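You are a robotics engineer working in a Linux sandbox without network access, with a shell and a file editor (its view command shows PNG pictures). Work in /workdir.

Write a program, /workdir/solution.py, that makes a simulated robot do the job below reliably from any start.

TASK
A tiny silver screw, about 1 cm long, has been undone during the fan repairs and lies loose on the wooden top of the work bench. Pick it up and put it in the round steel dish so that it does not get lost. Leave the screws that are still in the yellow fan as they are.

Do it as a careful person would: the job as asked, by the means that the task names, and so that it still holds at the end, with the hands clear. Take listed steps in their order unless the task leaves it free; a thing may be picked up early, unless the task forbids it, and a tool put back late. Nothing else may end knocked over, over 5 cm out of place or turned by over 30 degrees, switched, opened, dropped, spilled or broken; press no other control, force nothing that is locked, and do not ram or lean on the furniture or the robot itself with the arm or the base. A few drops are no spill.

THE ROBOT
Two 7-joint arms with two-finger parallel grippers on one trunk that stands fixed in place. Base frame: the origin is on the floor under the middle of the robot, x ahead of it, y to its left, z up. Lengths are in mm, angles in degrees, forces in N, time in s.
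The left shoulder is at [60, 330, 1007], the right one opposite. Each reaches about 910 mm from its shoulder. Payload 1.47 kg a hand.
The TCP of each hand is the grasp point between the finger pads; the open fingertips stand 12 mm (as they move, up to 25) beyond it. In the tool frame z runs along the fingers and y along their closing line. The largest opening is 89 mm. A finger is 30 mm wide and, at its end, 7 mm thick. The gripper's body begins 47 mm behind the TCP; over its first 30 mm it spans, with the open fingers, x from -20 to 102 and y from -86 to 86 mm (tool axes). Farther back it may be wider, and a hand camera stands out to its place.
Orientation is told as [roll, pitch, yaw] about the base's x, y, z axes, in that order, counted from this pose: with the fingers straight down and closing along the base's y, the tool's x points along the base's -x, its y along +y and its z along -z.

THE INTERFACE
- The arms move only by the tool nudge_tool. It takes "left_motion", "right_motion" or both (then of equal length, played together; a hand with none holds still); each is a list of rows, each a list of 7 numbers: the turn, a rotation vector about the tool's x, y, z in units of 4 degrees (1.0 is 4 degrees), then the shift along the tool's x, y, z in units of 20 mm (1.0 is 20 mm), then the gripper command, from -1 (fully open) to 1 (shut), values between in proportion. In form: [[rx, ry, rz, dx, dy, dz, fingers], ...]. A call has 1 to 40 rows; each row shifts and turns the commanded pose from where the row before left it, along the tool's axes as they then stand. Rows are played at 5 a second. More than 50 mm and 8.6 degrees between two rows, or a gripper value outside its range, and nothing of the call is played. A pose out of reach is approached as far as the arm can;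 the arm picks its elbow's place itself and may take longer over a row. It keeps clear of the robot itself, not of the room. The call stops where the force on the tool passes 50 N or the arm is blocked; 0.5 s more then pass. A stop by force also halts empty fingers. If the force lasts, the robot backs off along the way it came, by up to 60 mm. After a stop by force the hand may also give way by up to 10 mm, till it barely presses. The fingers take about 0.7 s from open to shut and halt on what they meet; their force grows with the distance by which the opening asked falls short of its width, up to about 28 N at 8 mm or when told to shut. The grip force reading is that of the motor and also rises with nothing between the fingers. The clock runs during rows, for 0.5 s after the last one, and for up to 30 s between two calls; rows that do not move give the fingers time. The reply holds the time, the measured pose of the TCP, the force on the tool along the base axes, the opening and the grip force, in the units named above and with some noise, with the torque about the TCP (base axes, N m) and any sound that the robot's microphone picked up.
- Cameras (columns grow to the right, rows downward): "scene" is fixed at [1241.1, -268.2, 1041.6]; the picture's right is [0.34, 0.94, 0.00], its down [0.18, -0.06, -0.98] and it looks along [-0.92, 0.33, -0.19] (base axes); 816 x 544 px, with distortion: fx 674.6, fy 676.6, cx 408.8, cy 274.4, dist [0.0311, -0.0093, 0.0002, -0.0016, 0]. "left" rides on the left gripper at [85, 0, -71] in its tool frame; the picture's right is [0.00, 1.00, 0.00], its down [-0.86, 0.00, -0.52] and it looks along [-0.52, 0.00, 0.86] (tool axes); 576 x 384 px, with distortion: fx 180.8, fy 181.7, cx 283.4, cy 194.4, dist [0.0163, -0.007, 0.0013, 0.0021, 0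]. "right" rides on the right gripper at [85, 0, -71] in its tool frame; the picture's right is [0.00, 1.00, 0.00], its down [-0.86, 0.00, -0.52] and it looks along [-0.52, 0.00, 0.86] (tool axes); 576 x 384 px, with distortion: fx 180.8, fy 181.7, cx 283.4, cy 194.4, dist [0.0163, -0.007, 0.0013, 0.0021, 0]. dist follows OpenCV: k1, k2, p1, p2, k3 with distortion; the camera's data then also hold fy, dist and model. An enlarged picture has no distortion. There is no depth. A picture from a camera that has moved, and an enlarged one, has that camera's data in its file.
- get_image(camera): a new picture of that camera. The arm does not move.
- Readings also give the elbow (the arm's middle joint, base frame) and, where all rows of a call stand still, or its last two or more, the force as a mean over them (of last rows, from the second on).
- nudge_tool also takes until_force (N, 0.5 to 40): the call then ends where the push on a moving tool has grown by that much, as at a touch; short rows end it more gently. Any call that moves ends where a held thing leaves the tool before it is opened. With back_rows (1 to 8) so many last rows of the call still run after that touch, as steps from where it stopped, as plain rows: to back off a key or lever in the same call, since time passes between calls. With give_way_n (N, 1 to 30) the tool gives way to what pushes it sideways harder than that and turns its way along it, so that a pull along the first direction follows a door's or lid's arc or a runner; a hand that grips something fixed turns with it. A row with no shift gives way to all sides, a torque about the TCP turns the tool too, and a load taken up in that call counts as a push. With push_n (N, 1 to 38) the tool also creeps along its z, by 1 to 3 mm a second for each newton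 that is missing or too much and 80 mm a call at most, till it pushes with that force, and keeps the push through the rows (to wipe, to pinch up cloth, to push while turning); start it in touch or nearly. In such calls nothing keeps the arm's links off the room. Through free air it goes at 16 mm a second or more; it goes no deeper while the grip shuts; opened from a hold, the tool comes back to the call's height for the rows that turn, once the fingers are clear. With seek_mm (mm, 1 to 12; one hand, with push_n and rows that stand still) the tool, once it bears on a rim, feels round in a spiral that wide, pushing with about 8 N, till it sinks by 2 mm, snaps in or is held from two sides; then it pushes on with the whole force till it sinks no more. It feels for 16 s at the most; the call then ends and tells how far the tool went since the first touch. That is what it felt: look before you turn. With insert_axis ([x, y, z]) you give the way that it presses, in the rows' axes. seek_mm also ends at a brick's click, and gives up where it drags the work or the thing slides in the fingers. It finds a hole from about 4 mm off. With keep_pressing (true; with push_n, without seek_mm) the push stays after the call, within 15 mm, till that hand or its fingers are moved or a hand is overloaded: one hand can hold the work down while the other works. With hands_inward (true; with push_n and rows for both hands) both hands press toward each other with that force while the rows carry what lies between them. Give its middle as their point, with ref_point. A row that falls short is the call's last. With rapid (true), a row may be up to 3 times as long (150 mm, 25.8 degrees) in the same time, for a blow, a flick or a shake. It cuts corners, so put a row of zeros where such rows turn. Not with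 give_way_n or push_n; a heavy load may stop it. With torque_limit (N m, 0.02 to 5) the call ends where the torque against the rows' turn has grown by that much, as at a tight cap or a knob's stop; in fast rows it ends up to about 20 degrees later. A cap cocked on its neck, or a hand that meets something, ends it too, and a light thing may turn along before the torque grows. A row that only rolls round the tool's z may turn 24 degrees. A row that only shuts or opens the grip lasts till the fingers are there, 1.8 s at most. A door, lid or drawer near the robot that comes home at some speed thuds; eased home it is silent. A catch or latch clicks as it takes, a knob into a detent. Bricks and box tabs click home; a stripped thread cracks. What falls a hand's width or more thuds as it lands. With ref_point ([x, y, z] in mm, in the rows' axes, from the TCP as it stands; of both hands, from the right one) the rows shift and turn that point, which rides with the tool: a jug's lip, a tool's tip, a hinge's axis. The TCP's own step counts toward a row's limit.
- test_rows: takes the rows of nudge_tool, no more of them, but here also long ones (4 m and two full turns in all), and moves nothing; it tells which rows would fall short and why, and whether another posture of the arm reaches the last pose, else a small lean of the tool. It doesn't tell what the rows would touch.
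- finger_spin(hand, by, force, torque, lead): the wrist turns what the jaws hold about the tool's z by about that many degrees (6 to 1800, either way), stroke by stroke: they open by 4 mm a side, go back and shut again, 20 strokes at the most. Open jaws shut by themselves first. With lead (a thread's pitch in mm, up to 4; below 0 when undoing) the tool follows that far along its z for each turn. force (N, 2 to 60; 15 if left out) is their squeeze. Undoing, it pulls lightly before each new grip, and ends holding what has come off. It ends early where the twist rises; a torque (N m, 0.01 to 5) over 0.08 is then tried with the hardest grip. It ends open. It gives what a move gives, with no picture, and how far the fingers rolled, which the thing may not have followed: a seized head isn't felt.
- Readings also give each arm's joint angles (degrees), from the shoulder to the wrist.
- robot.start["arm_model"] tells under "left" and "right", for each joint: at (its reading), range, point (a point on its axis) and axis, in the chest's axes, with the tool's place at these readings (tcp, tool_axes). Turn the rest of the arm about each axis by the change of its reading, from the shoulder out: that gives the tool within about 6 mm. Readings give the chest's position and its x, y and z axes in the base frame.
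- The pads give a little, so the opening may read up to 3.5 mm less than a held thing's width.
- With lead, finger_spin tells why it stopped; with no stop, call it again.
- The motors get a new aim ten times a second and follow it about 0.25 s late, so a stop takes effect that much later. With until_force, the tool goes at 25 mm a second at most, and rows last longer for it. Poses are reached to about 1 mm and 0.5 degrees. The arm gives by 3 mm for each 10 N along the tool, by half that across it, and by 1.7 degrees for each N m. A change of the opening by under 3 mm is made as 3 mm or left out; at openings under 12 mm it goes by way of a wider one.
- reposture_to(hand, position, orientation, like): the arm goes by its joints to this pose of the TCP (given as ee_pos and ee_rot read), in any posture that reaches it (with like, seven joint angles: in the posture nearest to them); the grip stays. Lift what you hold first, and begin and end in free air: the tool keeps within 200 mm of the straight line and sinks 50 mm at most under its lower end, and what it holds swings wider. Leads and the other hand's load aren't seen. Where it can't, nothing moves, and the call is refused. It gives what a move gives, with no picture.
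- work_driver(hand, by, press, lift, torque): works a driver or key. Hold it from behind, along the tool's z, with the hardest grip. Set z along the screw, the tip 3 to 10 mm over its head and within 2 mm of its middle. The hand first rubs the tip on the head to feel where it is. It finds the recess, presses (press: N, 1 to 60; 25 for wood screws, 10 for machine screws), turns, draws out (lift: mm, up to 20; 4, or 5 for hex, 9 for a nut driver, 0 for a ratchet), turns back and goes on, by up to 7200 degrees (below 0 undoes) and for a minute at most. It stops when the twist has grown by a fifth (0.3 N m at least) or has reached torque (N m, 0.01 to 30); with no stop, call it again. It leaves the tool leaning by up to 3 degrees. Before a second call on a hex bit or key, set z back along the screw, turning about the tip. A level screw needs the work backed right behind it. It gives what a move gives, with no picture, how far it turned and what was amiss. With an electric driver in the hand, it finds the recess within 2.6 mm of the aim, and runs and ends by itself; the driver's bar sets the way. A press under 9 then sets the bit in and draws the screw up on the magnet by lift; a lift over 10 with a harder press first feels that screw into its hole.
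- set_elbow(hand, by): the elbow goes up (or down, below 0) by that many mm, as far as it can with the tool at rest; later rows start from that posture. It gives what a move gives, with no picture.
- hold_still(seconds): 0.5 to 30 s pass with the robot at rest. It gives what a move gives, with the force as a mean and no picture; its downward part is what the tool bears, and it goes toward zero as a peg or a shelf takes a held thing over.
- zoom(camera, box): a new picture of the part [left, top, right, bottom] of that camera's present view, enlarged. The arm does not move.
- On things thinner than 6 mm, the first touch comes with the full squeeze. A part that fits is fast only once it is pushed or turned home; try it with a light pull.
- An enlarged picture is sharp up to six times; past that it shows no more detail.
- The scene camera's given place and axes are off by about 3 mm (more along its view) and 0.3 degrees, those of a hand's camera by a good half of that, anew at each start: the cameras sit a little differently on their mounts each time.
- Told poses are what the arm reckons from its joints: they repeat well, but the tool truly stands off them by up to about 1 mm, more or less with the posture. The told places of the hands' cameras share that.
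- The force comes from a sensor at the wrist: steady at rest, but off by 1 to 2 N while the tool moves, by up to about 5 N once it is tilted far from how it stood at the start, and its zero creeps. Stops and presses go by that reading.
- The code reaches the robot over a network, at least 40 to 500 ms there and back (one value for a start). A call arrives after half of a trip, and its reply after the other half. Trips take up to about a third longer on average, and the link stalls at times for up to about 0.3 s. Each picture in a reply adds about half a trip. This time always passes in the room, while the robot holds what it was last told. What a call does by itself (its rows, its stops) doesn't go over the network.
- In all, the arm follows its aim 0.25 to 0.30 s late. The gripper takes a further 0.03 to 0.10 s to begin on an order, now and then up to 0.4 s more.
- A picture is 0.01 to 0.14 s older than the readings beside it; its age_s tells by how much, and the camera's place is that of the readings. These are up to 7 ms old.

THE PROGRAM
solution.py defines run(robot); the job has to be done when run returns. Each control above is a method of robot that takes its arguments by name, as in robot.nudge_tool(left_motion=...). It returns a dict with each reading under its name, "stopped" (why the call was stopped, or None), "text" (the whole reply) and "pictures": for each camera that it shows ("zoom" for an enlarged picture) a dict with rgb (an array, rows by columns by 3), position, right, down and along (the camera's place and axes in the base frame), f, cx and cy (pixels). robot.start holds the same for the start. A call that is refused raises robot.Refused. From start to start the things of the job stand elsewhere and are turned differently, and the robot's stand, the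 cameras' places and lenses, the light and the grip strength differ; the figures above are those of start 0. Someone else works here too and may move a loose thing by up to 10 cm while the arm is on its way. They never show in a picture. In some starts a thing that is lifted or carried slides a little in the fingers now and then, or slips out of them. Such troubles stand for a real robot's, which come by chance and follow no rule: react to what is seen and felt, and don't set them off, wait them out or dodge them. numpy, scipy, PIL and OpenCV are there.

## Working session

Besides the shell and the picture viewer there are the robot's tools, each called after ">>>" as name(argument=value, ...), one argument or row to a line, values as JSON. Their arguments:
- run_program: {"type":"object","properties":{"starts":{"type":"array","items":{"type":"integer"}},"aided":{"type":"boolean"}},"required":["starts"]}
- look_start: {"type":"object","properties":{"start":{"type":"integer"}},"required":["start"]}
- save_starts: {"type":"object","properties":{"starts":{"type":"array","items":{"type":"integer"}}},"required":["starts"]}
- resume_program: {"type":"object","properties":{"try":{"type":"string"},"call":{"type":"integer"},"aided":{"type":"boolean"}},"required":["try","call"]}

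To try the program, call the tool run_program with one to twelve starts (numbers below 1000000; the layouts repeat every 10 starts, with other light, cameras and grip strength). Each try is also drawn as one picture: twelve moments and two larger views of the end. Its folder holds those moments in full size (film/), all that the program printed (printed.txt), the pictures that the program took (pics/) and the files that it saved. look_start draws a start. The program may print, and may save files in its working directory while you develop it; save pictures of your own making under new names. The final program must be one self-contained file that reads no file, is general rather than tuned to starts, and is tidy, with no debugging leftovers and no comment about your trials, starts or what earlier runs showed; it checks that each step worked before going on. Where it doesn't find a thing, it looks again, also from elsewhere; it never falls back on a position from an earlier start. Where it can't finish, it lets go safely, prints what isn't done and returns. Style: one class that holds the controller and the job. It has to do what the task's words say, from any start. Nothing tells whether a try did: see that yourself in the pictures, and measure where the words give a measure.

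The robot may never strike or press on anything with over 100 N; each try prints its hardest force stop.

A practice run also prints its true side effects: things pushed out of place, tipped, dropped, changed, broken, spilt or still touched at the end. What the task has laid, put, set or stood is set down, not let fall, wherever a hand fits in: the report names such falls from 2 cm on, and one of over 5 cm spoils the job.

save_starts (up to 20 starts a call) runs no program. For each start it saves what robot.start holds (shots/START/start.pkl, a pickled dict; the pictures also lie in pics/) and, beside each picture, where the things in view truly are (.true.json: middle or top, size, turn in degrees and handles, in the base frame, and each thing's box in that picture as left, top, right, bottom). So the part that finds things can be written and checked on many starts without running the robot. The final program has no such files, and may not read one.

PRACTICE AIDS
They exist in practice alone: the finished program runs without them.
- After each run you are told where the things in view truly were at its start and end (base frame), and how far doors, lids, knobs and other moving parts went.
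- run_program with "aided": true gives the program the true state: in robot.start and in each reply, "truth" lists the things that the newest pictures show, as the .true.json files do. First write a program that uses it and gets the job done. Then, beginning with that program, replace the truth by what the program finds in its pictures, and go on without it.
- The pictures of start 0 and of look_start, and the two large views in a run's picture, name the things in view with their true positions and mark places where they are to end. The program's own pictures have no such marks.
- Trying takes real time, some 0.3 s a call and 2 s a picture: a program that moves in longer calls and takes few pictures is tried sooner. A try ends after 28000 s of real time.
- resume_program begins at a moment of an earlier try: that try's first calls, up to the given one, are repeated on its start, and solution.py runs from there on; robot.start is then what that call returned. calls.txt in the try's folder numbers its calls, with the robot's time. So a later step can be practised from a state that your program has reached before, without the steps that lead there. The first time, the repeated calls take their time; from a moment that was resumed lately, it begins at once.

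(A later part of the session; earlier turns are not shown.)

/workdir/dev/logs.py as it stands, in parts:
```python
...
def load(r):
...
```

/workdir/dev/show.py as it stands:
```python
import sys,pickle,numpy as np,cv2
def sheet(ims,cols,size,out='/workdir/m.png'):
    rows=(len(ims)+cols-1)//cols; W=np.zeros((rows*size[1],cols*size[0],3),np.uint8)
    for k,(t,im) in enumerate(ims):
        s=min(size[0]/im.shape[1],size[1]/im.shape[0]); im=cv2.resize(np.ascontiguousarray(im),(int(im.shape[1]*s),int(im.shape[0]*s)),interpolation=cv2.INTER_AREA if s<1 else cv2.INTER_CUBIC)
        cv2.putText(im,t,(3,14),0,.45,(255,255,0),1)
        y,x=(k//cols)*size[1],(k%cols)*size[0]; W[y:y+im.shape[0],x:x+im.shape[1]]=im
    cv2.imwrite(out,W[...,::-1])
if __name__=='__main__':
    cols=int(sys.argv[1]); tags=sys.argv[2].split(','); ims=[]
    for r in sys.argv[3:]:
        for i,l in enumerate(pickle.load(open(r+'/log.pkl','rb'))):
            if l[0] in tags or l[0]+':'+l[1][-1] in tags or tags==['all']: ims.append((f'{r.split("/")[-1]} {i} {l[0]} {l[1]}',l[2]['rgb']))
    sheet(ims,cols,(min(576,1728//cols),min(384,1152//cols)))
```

>>> run_program(
  starts=[30,33,35,37],
  aided=true,
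)

```text
start 30: the program ran to its end; ended at 280 s after 222 calls; force stops 0; side effects: none; picture: runs/007_start30/film.png
truly, at the start (base frame, mm): spare fan screw 1 middle [776.0, -65.0, 765.0], turned 127.0 degrees; screw dish middle [668.0, 88.0, 772.0], turned 23.0 degrees
truly, at the end (base frame, mm): spare fan screw 1 middle [684.0, 70.0, 769.0], turned 32.0 degrees; screw dish middle [668.0, 88.0, 772.0], turned 23.0 degrees; desk fan switch middle [976.0, 97.0, 905.0], slid to 0.0 (shut 0.0, open 12.0); tester screwdriver middle [901.0, 266.0, 768.0], turned -3.0 degrees; desk fan motor cage middle [985.0, 74.0, 843.0], turned 7.0 degrees; desk fan middle [984.0, 84.0, 776.0], turned 7.0 degrees; paint brush middle [890.0, 374.0, 768.0], turned 12.0 degrees
truly, parts that move: tool drawer slides from 0 (shut) to 320 (open) mm: 0 at the start, 0 to 0 on the way, 0 at the end; spares drawer slides from 0 (shut) to 320 (open) mm: 0 at the start, 0 to 0 on the way, 0 at the end; desk fan switch slides from 0 (shut) to 12 (open) mm: 0 at the start, 0 to 0 on the way, 0 at the end; desk fan impeller turns from 0 (shut) to 360 (open) degrees: -0 at the start, -0 to -0 on the way, -0 at the end
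36 close ([775.1, -65.0], None, 164)
40 close ([774.9, -64.8], None, 164)
45 touch -1.7 [774.4, -64.4, 760.3, 335.0, 14.9]
46 close ([776.4, -64.9], None, 164)
50 grasp True 6.8
60 DROP free [618. 212.] truth [([623.0, 208.0, 762.0], 75, 176.0)]
84 close ([624.9, 206.1], None, 121)
88 close ([625.2, 205.9], None, 111)
92 touch -0.2 [624.2, 206.6, 760.1, 154.8, 0.3]
94 close ([625.3, 205.9], None, 97)
96 grasp True 7.3
107 DROP free [ 665. -199.] truth [([676.0, -220.0, 762.0], 74, 23.0)]
129 close ([672.6, -216.8], 111, 164)
134 close ([673.9, -215.9], None, 164)
138 close ([673.4, -214.7], None, 164)
142 touch 0.2 [675.1, -217.6, 760.3, 285.0, -0.0]
144 close ([673.8, -212.3], None, 164)
147 grasp True 6.8
156 DROP dish [723.  78.] truth [([740.0, 83.0, 762.0], 74, 97.0)]
196 close ([742.5, 82.4], None, 98)
200 close ([742.3, 82.6], None, 135)
204 close ([742.2, 82.6], None, 111)
208 touch -0.2 [740.1, 82.9, 760.1, 205.1, -15.2]
210 close ([741.9, 82.4], 27, 54)
214 MISS line 170 [742.0, 83.0, 766.0]
214 grasp False 26.0
229 close ([742.6, 75.6], -29, 108)
233 close ([742.1, 74.5], None, 132)
237 close ([742.2, 74.8], None, 129)
242 touch -0.1 [741.0, 75.5, 760.1, 175.0, -15.1]
243 close ([741.9, 75.0], None, 104)
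245 grasp True 1.6
247 FOLLOW FAILED left [670.0, 86.0, 794.0, 175.0, 0.0] [670.0, 86.0, 792.0, 175.0, 0.0] stopped in row 7 (left hand): the held thing left the tool; the commanded pose is now the  [20.7, 46.2, 1.7, 74.5, -1.9, 59.6, -4.0]
278 in dish True [670.  88.]
The screw is in the dish.

start 33: the program ran to its end; ended at 172 s after 176 calls; force stops 0; side effects: none; picture: runs/007_start33/film.png
truly, at the start (base frame, mm): spare fan screw 1 middle [663.0, 7.0, 765.0], turned 77.0 degrees; screw dish middle [680.0, 280.0, 772.0], turned 173.0 degrees
truly, at the end (base frame, mm): 
truly, parts that move: tool drawer slides from 0 (shut) to 320 (open) mm: 0 at the start, 0 to 0 on the way, 0 at the end; desk fan switch slides from 0 (shut) to 12 (open) mm: 0 at the start, 0 to 0 on the way, 0 at the end; desk fan impeller turns from 0 (shut) to 360 (open) degrees: -0 at the start, -0 to -0 on the way, -0 at the end; spares drawer slides from 0 (shut) to 320 (open) mm: 0 at the start, 0 to 0 on the way, 0 at the end
33 close ([665.1, 6.5], None, 164)
36 close None
36 MISS line 149 [665.0, 7.0, 763.0]
36 grasp False 25.9
48 close ([682.4, 71.8], None, 164)
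51 close ([682.4, 72.7], None, 164)
55 touch 2.6 [682.7, 70.4, 760.6, 105.1, 0.2]
56 close ([682.5, 70.7], None, 164)
58 grasp True 2.1
62 FOLLOW FAILED left [773.0, -110.0, 795.0, 175.0, -35.0] [748.0, -59.0, 793.0, 156.0, -25.0] stopped in row 17 (left hand): the held thing left the tool; the commanded pose is now the [29.6, 61.7, -4.7, 54.3, 22.1, 42.9, -38.7]
62 DROP free [ 773. -110.] truth [([755.0, -77.0, 765.0], 180, -64.0)]
72 close ([757.0, -78.5], None, 164)
75 close ([757.6, -78.8], None, 133)
79 touch 0.2 [754.0, -77.1, 760.8, 175.0, -25.0]
80 close ([757.9, -79.0], None, 163)
82 grasp True 2.1
90 DROP free [ 602. -162.] truth [([588.0, -144.0, 762.0], 75, 163.0)]
98 close ([589.7, -146.2], None, 136)
102 close ([589.7, -146.2], -77, 123)
106 touch -0.1 [589.4, -145.8, 760.7, 175.2, -4.9]
107 close ([590.2, -147.1], -65, 127)
110 grasp True 7.3
112 FOLLOW FAILED left [657.0, 219.0, 795.0, 175.0, 0.0] [607.0, -37.0, 794.0, 175.0, -4.0] stopped in row 8 (left hand): the held thing left the tool; the commanded pose is now the  [42.3, 43.3, -11.8, 80.9, 11.0, 53.0, -11.5]
112 DROP dish [657. 219.] truth [([582.0, -88.0, 762.0], 75, 14.0)]
123 close ([580.5, -90.4], None, 145)
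126 close ([580.0, -91.1], None, 145)
130 touch -0.1 [581.3, -90.0, 760.6, 95.0, 0.3]
132 close ([579.6, -91.1], None, 121)
133 grasp True 6.6
137 FOLLOW FAILED left [682.0, 274.0, 795.0, 95.0, 0.0] [652.0, 170.0, 794.0, 95.0, -0.0] stopped in row 16 (left hand): the held thing left the tool; the commanded pose is now the [18.0, 36.7, -3.8, 90.5, 3.2, 52.8, -87.0]
147 close ([643.3, 129.2], None, 164)
150 close ([643.2, 129.0], None, 164)
154 touch 0.2 [642.4, 129.5, 760.8, 94.9, 0.1]
155 close ([643.2, 128.6], None, 164)
157 grasp True 6.6
164 touch 7.1 [680.2, 276.5, 767.9, 95.2, -0.0]
170 in dish True [682. 278.]
The screw is in the dish.

start 35: the program ran to its end; ended at 310 s after 342 calls; force stops 1, the hardest at 50 N; side effects: none; picture: runs/007_start35/film.png
truly, at the start (base frame, mm): spare fan screw 1 middle [641.0, -302.0, 765.0], turned -90.0 degrees; screw dish middle [628.0, 169.0, 772.0], turned -79.0 degrees
truly, at the end (base frame, mm): spare fan screw 1 middle [777.0, 59.0, 762.0], turned -152.0 degrees; screw dish middle [628.0, 169.0, 772.0], turned -79.0 degrees; tool drawer middle [775.0, 207.0, 644.0], slid to 0.0 (shut 0.0, open 320.0); tester screwdriver middle [947.0, 109.0, 768.0], turned -8.0 degrees; paint brush middle [945.0, 217.0, 768.0], turned 7.0 degrees
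truly, parts that move: tool drawer slides from 0 (shut) to 320 (open) mm: 0 at the start, 0 to 0 on the way, 0 at the end; spares drawer slides from 0 (shut) to 320 (open) mm: 0 at the start, 0 to 0 on the way, 0 at the end; desk fan switch slides from 0 (shut) to 12 (open) mm: 0 at the start, 0 to 0 on the way, 0 at the end; desk fan impeller turns from 0 (shut) to 360 (open) degrees: -0 at the start, -0 to -0 on the way, -0 at the end
23 close ([639.5, -302.0], None, 164)
26 close ([639.3, -302.3], None, 164)
31 touch -4.1 [639.8, -302.1, 759.9, 325.0, 0.1]
32 close ([642.6, -304.1], None, 164)
33 grasp True 6.9
42 DROP free [732.  13.] truth [([736.0, 15.0, 762.0], 74, -94.0)]
58 close ([732.4, 14.0], 141, 95)
66 close ([735.5, 14.5], None, 115)
68 close None
68 MISS line 149 [736.0, 14.0, 765.0]
68 grasp False 26.0
76 close ([775.1, 62.1], -90, 106)
81 close ([773.4, 61.3], -83, 111)
83 close ([774.0, 61.0], -86, 114)
86 close ([773.6, 61.1], -86, 114)
89 touch 0.3 [773.2, 63.1, 760.2, 135.2, -19.9]
90 close ([774.3, 61.0], -90, 92)
93 MISS line 170 [774.0, 61.0, 765.0]
93 grasp False 26.0
107 close ([777.1, 67.4], None, 101)
109 close ([777.4, 67.1], None, 90)
112 close ([777.9, 71.5], 92, 113)
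116 touch -0.2 [780.4, 64.2, 760.0, 315.0, 20.2]
117 close None
120 MISS line 170 [781.0, 63.0, 759.0]
120 grasp False 26.0
134 close ([782.5, 58.9], -74, 127)
136 close ([782.4, 59.3], -77, 118)
140 touch 0.1 [781.4, 60.2, 760.1, 144.9, -19.9]
141 close ([782.1, 59.3], -82, 90)
144 MISS line 170 [783.0, 59.0, 766.0]
144 grasp False 26.0
153 close ([784.9, 61.4], -70, 111)
160 close ([781.5, 63.6], None, 109)
163 close ([780.8, 65.2], None, 41)
167 touch -0.1 [782.0, 62.4, 760.0, 324.9, 19.9]
168 close None
171 MISS line 170 [783.0, 62.0, 762.0]
171 grasp False 26.0
197 close None
197 MISS line 128 [513.0, -698.0, 765.0]
224 in dish False [628. 172.]
309 in dish False [624. 168.]
Not done, the screw is not known to be in the dish: the screw was not found.

start 37: the program ran to its end; ended at 233 s after 230 calls; force stops 0; side effects: none; picture: runs/007_start37/film.png
truly, at the start (base frame, mm): spare fan screw 1 middle [621.0, 71.0, 765.0], turned 72.0 degrees; screw dish middle [663.0, 258.0, 772.0], turned -69.0 degrees
truly, at the end (base frame, mm): spare fan screw 1 middle [664.0, 264.0, 769.0], turned -18.0 degrees; screw dish middle [663.0, 258.0, 772.0], turned -69.0 degrees; tester screwdriver middle [940.0, 113.0, 768.0], turned -9.0 degrees; paint brush middle [939.0, 222.0, 768.0], turned 6.0 degrees; dust cloth middle [929.0, 399.0, 761.0], its own corners [[817.0, 491.0, 761.0], [834.0, 295.0, 761.0], [1031.0, 311.0, 761.0], [1015.0, 506.0, 761.0]], 100% lying open
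truly, parts that move: tool drawer slides from 0 (shut) to 320 (open) mm: 0 at the start, 0 to 0 on the way, 0 at the end; desk fan switch slides from 0 (shut) to 12 (open) mm: 0 at the start, 0 to 0 on the way, 0 at the end; desk fan impeller turns from 0 (shut) to 360 (open) degrees: -0 at the start, -0 to -0 on the way, -0 at the end; spares drawer slides from 0 (shut) to 320 (open) mm: 0 at the start, 0 to 0 on the way, 0 at the end; spray bottle trigger turns from 0 (shut) to 20 (open) degrees: -0 at the start, -0 to -0 on the way, -0 at the end
31 close ([619.9, 71.0], None, 164)
34 close None
34 MISS line 149 [620.0, 71.0, 767.0]
34 grasp False 25.9
45 close ([576.2, -12.2], None, 148)
48 close ([574.7, -14.4], None, 164)
53 touch -2.3 [578.3, -9.0, 759.7, 94.8, -0.1]
54 close ([575.3, -13.3], None, 164)
57 grasp True 7.3
66 DROP free [789. 161.] truth [([792.0, 159.0, 762.0], 75, -167.0)]
75 close ([794.0, 158.1], None, 145)
78 close ([794.5, 158.2], None, 135)
82 touch -0.0 [792.6, 158.1, 759.6, 175.1, -14.6]
83 close ([794.5, 157.9], -57, 90)
86 MISS line 170 [794.0, 158.0, 763.0]
86 grasp False 25.9
100 close ([790.8, 155.0], None, 164)
103 close ([790.0, 153.6], None, 160)
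106 close None
106 MISS line 149 [790.0, 154.0, 765.0]
106 grasp False 25.9
123 close ([791.8, 151.3], None, 164)
126 close ([791.6, 151.2], None, 148)
130 touch -0.3 [791.0, 153.4, 759.3, 124.9, -19.7]
131 close ([792.2, 150.8], None, 123)
134 MISS line 170 [792.0, 151.0, 764.0]
134 grasp False 25.9
147 close ([790.5, 150.0], 133, 164)
150 close ([789.5, 149.7], 139, 154)
155 touch 0.4 [790.8, 150.1, 759.7, 34.9, 14.9]
156 close None
158 grasp True 2.4
166 DROP free [633. -73.] truth [([629.0, -67.0, 762.0], 74, -162.0)]
178 close ([629.3, -70.4], None, 164)
181 close ([629.0, -71.4], -97, 164)
185 touch -0.3 [629.5, -70.4, 759.4, 134.8, -0.0]
186 close None
188 grasp True 7.3
196 DROP dish [664. 310.] truth [([666.0, 331.0, 762.0], 74, -20.0)]
208 close ([665.5, 331.2], None, 162)
211 close ([665.2, 332.3], None, 149)
215 touch 0.6 [665.0, 330.5, 760.0, 265.2, -0.0]
216 close None
218 grasp True 6.6
226 touch 6.8 [664.7, 262.0, 766.8, 264.9, -0.1]
231 in dish True [664. 262.]
The screw is in the dish.
```

```bash
cd /workdir; grep -n -i "stop" runs/007_start35/calls.txt | cut -c1-300 | head -20; sed -n 1,3p runs/007_start35/calls.txt | cut -c1-300; cd dev; python3 - <<'E'
import pickle,numpy as np,cv2
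from show import sheet
from sol import *
ims=[]
for r in ('35','37','30'):
    log=pickle.load(open(f'../runs/007_start{r}/log.pkl','rb'))
    for i,l in enumerate(log):
        if l[0]!='close': continue
        p=l[2]; tcp,A,w=p['tool']; lean=-np.degrees(np.arcsin(A[2,0])); tip=tcp[2]-25*np.cos(np.radians(lean))-15*abs(np.sin(np.radians(lean)))
        t=[x for x in l[3]['truth'] or [] if 'spare fan' in x['name']]
        if tip<763 and (not t or t[0]['tilt']>0):
            loc=((np.array(t[0]['centre'])-tcp)@A).round(1) if t else None
            ims.append((f"{r} {i} lean {lean:.0f} tip {tip-760:.1f} {loc}",p['rgb']))
sheet(ims,4,(432,288))
E
```

```text
1 2.4 s reposture_to
2 4.3 s nudge_tool
3 5.9 s reposture_to
```

View /workdir/m.png

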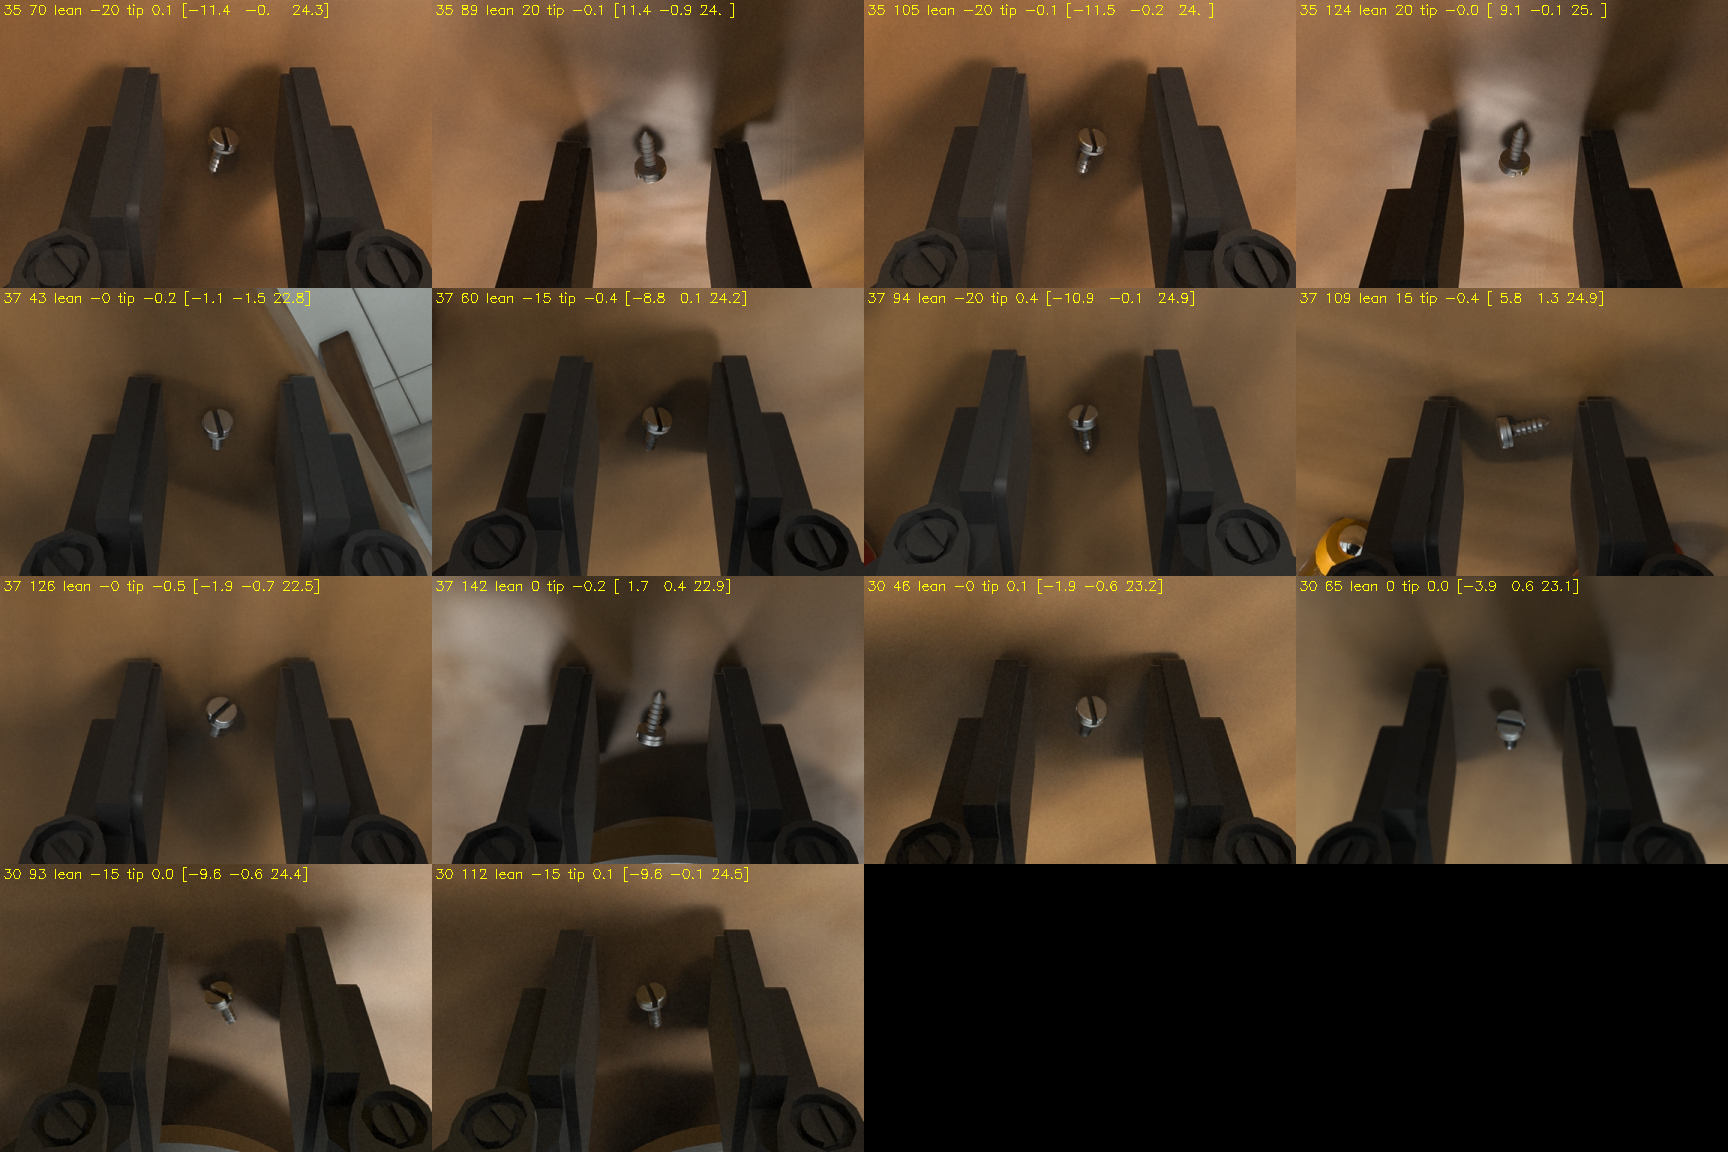

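```bash
cd /workdir && sed -n 1,380p dev/sol.py
```

```text
"""Pick the loose screw up from the bench and set it down in the steel dish.

Lengths are in mm and angles in degrees, in the base frame unless said otherwise.
A hand's place is a stance [x, y, z, swing, lean]: the spot between the pads where the
screw belongs, the height of the lowest fingertip corner, the hand's yaw counted from
its bearing from the shoulder, and how far the fingers slant away from the hand camera.
"""
import cv2
import numpy as np
from scipy import ndimage
from scipy.spatial.transform import Rotation

SIDE = {"left": 1, "right": -1}
# The last joint cannot pass swing 0, so each hand works between two limits.
SWINGS, HOME_SWING = np.arange(25, 336, 10), {"left": 35, "right": 325}
LEANS = np.arange(-45, 21, 5)
ELBOW_UP = [20, 0, 0, 110, 0, 70, -145]
FINGERS_DOWN = np.diag([-1.0, 1.0, -1.0])
ARM_LENGTH, WRIST_BACK, WRIST_ASIDE = 648.9, 246.7, 76.0
TIP, PAD, FINGER = 25.0, 15.0, 7.0
FULL_OPENING, GRASP_OPENING, RELEASE_OPENING = 89.0, 26.0, 18.0

# Heights over the bench.
SCREW_MIDDLE, DISH_FLOOR, DISH_RIM = 5.0, 7.0, 22.0
NEAR, CARRY, HOVER, CHECK, SEARCH, SURVEY, PARK = 20.0, 34.0, 70.0, 110.0, 150.0, 200.0, 260.0

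CELL, MAP_CORNER, MAP_SHAPE = 5.0, np.array([350.0, -700.0]), (150, 280, 50)

# Boxes round the nearly shut hand and its camera's line of sight, in the tool frame:
# x from, x to, half width, z from, z to.
HAND_BOXES = [(-15, 15, 20, 15, 25), (-15, 15, 27, -20, 15), (-15, 15, 45, -45, -20),
              (-22, 22, 65, -80, -45), (-52, 40, 52, -180, -80), (70, 108, 16, -100, -65),
              (15, 22, 3, -5, 4), (22, 40, 3, -30, -18)]
HAND_POINTS = np.array([(x, y, z) for x0, x1, half, z0, z1 in HAND_BOXES
                        for x in np.linspace(x0, x1, 3) for y in np.linspace(-half, half, 5) for z in (z0, z1)])


class ScrewJob:
    def __init__(self, robot):
        self.robot = robot
        self.reading = robot.start
        self.shoulder = {hand: np.add(robot.start["chest position"], robot.start["arm_model"][hand]["point"][0])
                         for hand in SIDE}
        self.opening = {hand: FULL_OPENING for hand in SIDE}
        self.camera_shift = {hand: np.zeros(3) for hand in SIDE}
        self.hand = None
        self.bench = None
        self.solid = np.ones(MAP_SHAPE, bool)
        self.bare_votes = np.zeros(MAP_SHAPE[:2], int)
        self.on_bench = None
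        self.room = None
        self.dish = None
        self.dish_radius = None
        self.dish_shift = 0.0
        self.last_spot = None
        self.misses = []

    # ------------------------------------------------------------------ the job

    def run(self):
        try:
            problem = self.work()
        except self.robot.Refused as refusal:
            problem = f"the robot refused a call ({refusal})"
        try:
            self.clear_away()
        except self.robot.Refused as refusal:
            print(f"The hand could not be cleared away ({refusal}).")
        print(f"Not done, the screw is not known to be in the dish: {problem}." if problem
              else "The screw is in the dish.")

    def work(self):
        """Do the job; return what stood in the way, or None."""
        if not self.take_bearings():
            return "the bench top was not found"
        sighting = self.best_sighting(self.survey())
        for _ in range(10):
            sighting = sighting or self.search(self.nearby_viewpoints())
            if sighting is None and self.hand and self.screw_in_dish():
                return None
            sighting = sighting or self.search(self.wide_viewpoints())
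            if sighting is None:
                return None if self.hand and self.screw_in_dish() else "the screw was not found"
            if self.dish is None and not self.search_dish():
                return "the dish was not found"
            self.last_spot = sighting["point"]
            if self.pick(sighting) and self.deliver() and self.screw_in_dish():
                return None
            if self.holding() and not self.put_back():
                return "the screw could not be set down"
            sighting = None
        return "the screw could not be picked up and carried over"

    def take_bearings(self):
        """Measure and map the bench, find the dish, and leave both hands looking over the bench."""
        first = [self.tagged(camera, picture) for camera, picture in self.robot.start["pictures"].items()]
        if not self.measure_bench(first, np.arange(600, 920, 3.0)):
            first = [self.picture(camera) for camera in ("scene", *SIDE)]
            if not self.measure_bench(first, np.arange(450, 950, 3.0)):
                return False
        for hand, side in SIDE.items():
            tcp, axes = self.poses(hand, [510, side * 175, self.bench + SURVEY, HOME_SWING[hand], 20])
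            angles = Rotation.from_matrix(axes[0] @ FINGERS_DOWN).as_euler("xyz", degrees=True)
            self.reading = self.robot.reposture_to(hand=hand, position=tcp[0].tolist(),
                                                   orientation=angles.tolist(), like=ELBOW_UP)
            self.set_jaws(hand, 0)
        second = [self.picture(camera) for camera in ("scene", *SIDE)]
        self.measure_bench(first + second[1:], self.bench + np.arange(-12, 13.0))
        self.find_dish(second)
        self.map_bench(first + second)
        return True

    def pick(self, sighting):
        """Take the screw between the pads; True once it is held."""
        spot, axis = sighting["point"], sighting["axis"]
        if not self.take_hand(spot, axis):
            return self.note_miss(spot)
        hand = self.hand
        self.set_jaws(hand, GRASP_OPENING)
        stance = self.choose(hand, spot, axis)[0]
        for _ in range(4):
            if not self.travel(hand, self.raised(hand, stance, HOVER), HOVER):
                return self.note_miss(spot)
            self.look_about(hand)
            self.align_camera(hand)
            sighting = self.look_closely(hand, spot, 3)
            if sighting is None:
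                return self.note_miss(spot)
            spot = self.last_spot = sighting["point"]
            axis = axis if sighting["axis"] is None else sighting["axis"]
            before, stance = stance, self.choose(hand, spot, axis)[0]
            if stance is None:
                return self.note_miss(spot)
            if np.abs(stance - before).max() < 9:
                break
        if self.crowding(hand, self.approach(hand, stance)).max() > 0:
            if np.linalg.norm(spot[:2] - self.dish) < self.dish_radius + 25 and self.dish_shift < 25:
                self.shift_dish(spot)
                return False
        return self.grasp(hand, stance, sighting)

    def grasp(self, hand, stance, sighting):
        """Come down round the screw, feel for the bench, centre the pads on the screw and shut them."""
        spot = sighting["point"]
        if not self.follow(hand, [self.raised(hand, stance, HOVER), self.raised(hand, stance, NEAR)], 15):
            return self.note_miss(spot)
        sightings = [sighting, self.look_closely(hand, spot, 4)]
        if sightings[-1] is None or np.linalg.norm(sightings[-1]["point"] - spot) > 9:
            return self.note_miss(spot)
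        spot = self.locate(sightings)
        stance[:2] = spot[:2]
        if not self.follow(hand, [self.raised(hand, stance, NEAR - 4)], 8):
            return self.note_miss(spot)
        height = self.touch_down(hand, stance, 0)
        if height is None or abs(height) > 7:
            return self.note_miss(spot)
        self.bench += height
        stance[2] = self.bench + 0.5
        self.follow(hand, [stance], 4)
        sightings.append(self.look_closely(hand, spot, 4))
        if sightings[-1] is not None:
            if np.linalg.norm(sightings[-1]["point"] - spot) > 9:
                return self.note_miss(spot)
            stance[:2] = self.locate(sightings)[:2]
            if np.linalg.norm(self.stance(hand)[:2] - stance[:2]) > 1.2:
                self.follow(hand, [stance], 4)
        self.set_jaws(hand, 0)
        if not self.holding():
            self.set_jaws(hand, GRASP_OPENING)
            return self.note_miss(spot)
        self.misses = []
        return True

    def deliver(self):
        """Carry the screw low to the dish and let go of it on the dish's floor."""
        hand = self.hand
        if self.choose(hand, self.dish, into_dish=True)[0] is None:
            self.pass_over()
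            return False
        if not self.enter_dish(hand) or not self.holding():
            if not self.holding():
                self.last_spot = self.stance(hand)[:3]
            return False
        self.last_spot = self.stance(hand)[:3]
        self.set_jaws(hand, RELEASE_OPENING)
        return True

    def enter_dish(self, hand):
        """Bring the fingertips onto the middle of the dish's floor, wherever the dish now stands."""
        loaded = self.holding()
        for _ in range(5):
            stance = self.choose(hand, self.dish, into_dish=True)[0]
            if stance is None:
                return False
            over = stance + [0, 0, CARRY, 0, 0]
            arrived = self.travel(hand, over, CARRY, 20)
            if self.holding() != loaded:
                return False
            if not self.look_for_dish(hand):
                return False
            if not arrived or np.linalg.norm(self.dish - stance[:2]) > 7:
                continue
            height = self.touch_down(hand, stance, DISH_FLOOR)
            if self.holding() != loaded:
                return False
            if height is not None and height < DISH_RIM - 4:
                self.follow(hand, [stance + [0, 0, height + 1, 0, 0]], 4)
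                if self.look_for_dish(hand) and np.linalg.norm(self.dish - stance[:2]) < 18:
                    return True
        return False

    def screw_in_dish(self):
        """Look down into the dish for a small thing with edges in every direction."""
        if self.dish is None:
            return False
        for _ in range(2):
            hand = min((self.hand, *SIDE), key=lambda h: self.choose(h, self.dish, into_dish=True)[0] is None)
            stance, aim = self.choose(hand, self.dish, into_dish=True)[0], self.dish
            if stance is None:
                return False
            self.use(hand)
            self.travel(hand, self.raised(hand, stance, CHECK), CHECK, 15)
            if self.look_for_dish(hand) and np.linalg.norm(self.dish - aim) < 20:
                break
        else:
            return False
        picture = self.zoom_at(hand, np.append(self.dish, self.bench + DISH_FLOOR), 3)
        span = np.arange(-50, 50.1, 0.5)
        points = self.grid(self.dish[0] + span, self.dish[1] + span, self.bench + DISH_FLOOR)
        light, seen = self.sample(picture, self.log_colour(picture["rgb"]).mean(2), points)
        dx, dy = np.gradient(cv2.GaussianBlur(light, (0, 0), 1), 0.5)
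        xx, yy, xy = (cv2.GaussianBlur(product, (0, 0), 5) for product in (dx * dx, dy * dy, dx * dy))
        cornerness = np.sqrt(np.maximum((xx + yy) / 2 - np.hypot((xx - yy) / 2, xy), 0))
        radius = np.hypot(*np.meshgrid(span, span)) / self.dish_radius
        plain = ndimage.binary_erosion(seen, iterations=12) & (radius < 0.72)
        return bool((cornerness > np.interp(radius, [0.4, 0.55], [0.04, 0.06]))[plain].any())

    def shift_dish(self, spot):
        """Slide the dish a little from inside, so that the fingers fit in beside it."""
        hand, start = self.hand, self.dish
        away = (start - spot[:2]) / np.linalg.norm(start - spot[:2])
        by = np.clip(self.dish_radius + 30 - np.linalg.norm(start - spot[:2]), 10, 35 - self.dish_shift)
        self.set_jaws(hand, 0)
        if self.enter_dish(hand):
            stance = self.stance(hand) + [0, 0, 2, 0, 0]
            tcp, axes = self.pose(hand)
            tips = tcp + np.array([(x, y, TIP) for x in (-PAD, PAD) for y in (-FINGER, FINGER)]) @ axes.T
            free = 0.76 * self.dish_radius - ((tips[:, :2] - self.dish) @ away).max()
            self.follow(hand, [stance, stance + [*(away * (free + by)), 0, 0, 0]], 4, until_force=6)
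            self.follow(hand, [self.stance(hand) - [*(away * free), 0, 0, 0]], 8)
            self.follow(hand, [self.stance(hand) + [0, 0, CARRY, 0, 0]], 15)
            self.look_for_dish(hand)
        self.dish_shift += max(np.linalg.norm(self.dish - start), 10)

    def pass_over(self):
        """Set the screw down on bare wood that both hands reach."""
        spots = [np.array([x, y, self.bench]) for x in range(560, 741, 30) for y in range(-90, 91, 30)]
        self.set_down(sorted(spots, key=lambda spot: abs(spot[1]) + abs(spot[0] - 620) / 2))

    def put_back(self):
        """Set a held screw down on bare wood near where it was taken."""
        spots = [self.last_spot + [x, y, 0] for x in range(-120, 121, 30) for y in range(-120, 121, 30)]
        return self.set_down(sorted(spots, key=lambda spot: np.linalg.norm(spot - self.last_spot)))

    def set_down(self, spots):
        """Set the held screw down on the first of these spots that is free; True once the hand is empty."""
        hand = self.hand
        inland = ndimage.binary_erosion(self.on_bench, iterations=14)
        for spot in spots:
            cell = self.cell(np.append(spot[:2], self.bench))
            if not inland[cell[:2]] or self.room[cell] < 40 or np.linalg.norm(spot[:2] - self.dish) < self.dish_radius + 50:
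                continue
            stance = self.choose(hand, spot)[0]
            if stance is None:
                continue
            if self.travel(hand, stance + [0, 0, CARRY, 0, 0], CARRY, 20) and self.touch_down(hand, stance, 0) is not None:
                self.set_jaws(hand, RELEASE_OPENING)
            if not self.holding():
                self.last_spot = self.stance(hand)[:3]
                return True
        return False

    def clear_away(self):
        """End with the working hand empty and well over the bench."""
        hand = self.hand
        if hand is None:
            return
        if self.holding() and not self.put_back():
            self.touch_down(hand, self.stance(hand), 0)
            self.set_jaws(hand, RELEASE_OPENING)
        self.follow(hand, [self.raised(hand, self.stance(hand), SEARCH)], 15)

    # ------------------------------------------------------------------ searching

    def survey(self):
        return [sighting for camera in ("scene", *SIDE) for sighting in self.scan(camera)]

    def search(self, viewpoints):
        """Look from one viewpoint after the other until the screw is seen."""
        for hand, stance in viewpoints:
            self.use(hand)
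            self.travel(hand, stance, CHECK)
            self.look_about(hand)
            sighting = self.best_sighting(self.scan(hand))
            if sighting:
                return sighting
        return self.best_sighting(self.scan("scene"))

    def search_dish(self):
        for hand, stance in self.wide_viewpoints():
            self.use(hand)
            self.travel(hand, stance, CHECK)
            self.look_about(hand)
            if self.dish is not None:
                return True
        return False

    def nearby_viewpoints(self):
        if self.hand is None or self.last_spot is None:
            return
        hand, spot = self.hand, self.last_spot
        for offset in ([0, 0, 0], [0, 110, 0], [0, -110, 0]):
            stance = self.choose(hand, spot + offset, into_dish=True)[0]
            if stance is not None:
                yield hand, self.raised(hand, stance, SEARCH)

    def wide_viewpoints(self):
        for x, y in ((510, 175), (640, 330), (620, 0), (500, -40)):
            for hand, side in SIDE.items():
                yield hand, np.array([x, side * y, self.bench + SURVEY, HOME_SWING[hand], 20.0])

    def scan(self, camera):
        """Sightings from enlarged pictures of all parts of the view that show the bench."""
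        overview = self.tagged(camera, self.robot.start["pictures"]["scene"]) if camera == "scene" else self.picture(camera)
        rows, columns = overview["rgb"].shape[:2]
        points = self.map_points(0)
        seen = self.sample(overview, overview["rgb"], points)[1] & self.on_bench
        u, v = self.project(overview, points[seen & (points[..., 0] < 950) & (np.abs(points[..., 1]) < 550)])
        sightings = []
        for top in np.linspace(0, 0.62, 3) * rows:
            for left in np.linspace(0, 0.62, 3) * columns:
                right, bottom = left + 0.38 * columns, top + 0.38 * rows
                inside = (u > left) & (u < right) & (v > top) & (v < bottom)
                if inside.sum() > 20:
                    sightings += self.silver_specks(self.zoom(camera, [left, top, right, bottom]))
        return sightings

    def best_sighting(self, sightings):
        """The likeliest sighting; a place counts for less with each failed try there."""
        def merit(sighting):
            failures = len(self.misses_near(sighting["point"]))
            return sighting["score"] * 0.7 ** failures if failures < 4 else 0
        return max(filter(merit, sightings), key=merit, default=None)

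    def misses_near(self, spot):
        return [miss for miss in self.misses if np.linalg.norm(miss["spot"] - spot[:2]) < 20]

    def note_miss(self, spot):
        swing = self.stance(self.hand)[3] if self.hand else None
        self.misses.append({"spot": spot[:2].copy(), "hand": self.hand, "swing": swing})
        return False

    def look_about(self, hand):
        """Bring the dish's place and the map up to date from the hand's present view."""
        picture = self.picture(hand)
        self.find_dish([picture], self.dish)
        self.map_bench([picture])

    def look_for_dish(self, hand):
        return (self.find_dish([self.picture(hand)], self.dish)
                or self.find_dish([self.picture(camera) for camera in ("scene", *SIDE)]))

    def look_closely(self, hand, spot, times):
        sightings = self.silver_specks(self.zoom_at(hand, spot, times))
        return min(sightings, key=lambda sighting: np.linalg.norm(sighting["point"] - spot), default=None)

    def locate(self, sightings):
        """The point nearest to the lines of sight, drawn a little toward a screw's height."""
        matrix = np.diag([0, 0, 0.015])
        vector = matrix @ [0, 0, self.bench + SCREW_MIDDLE]
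```

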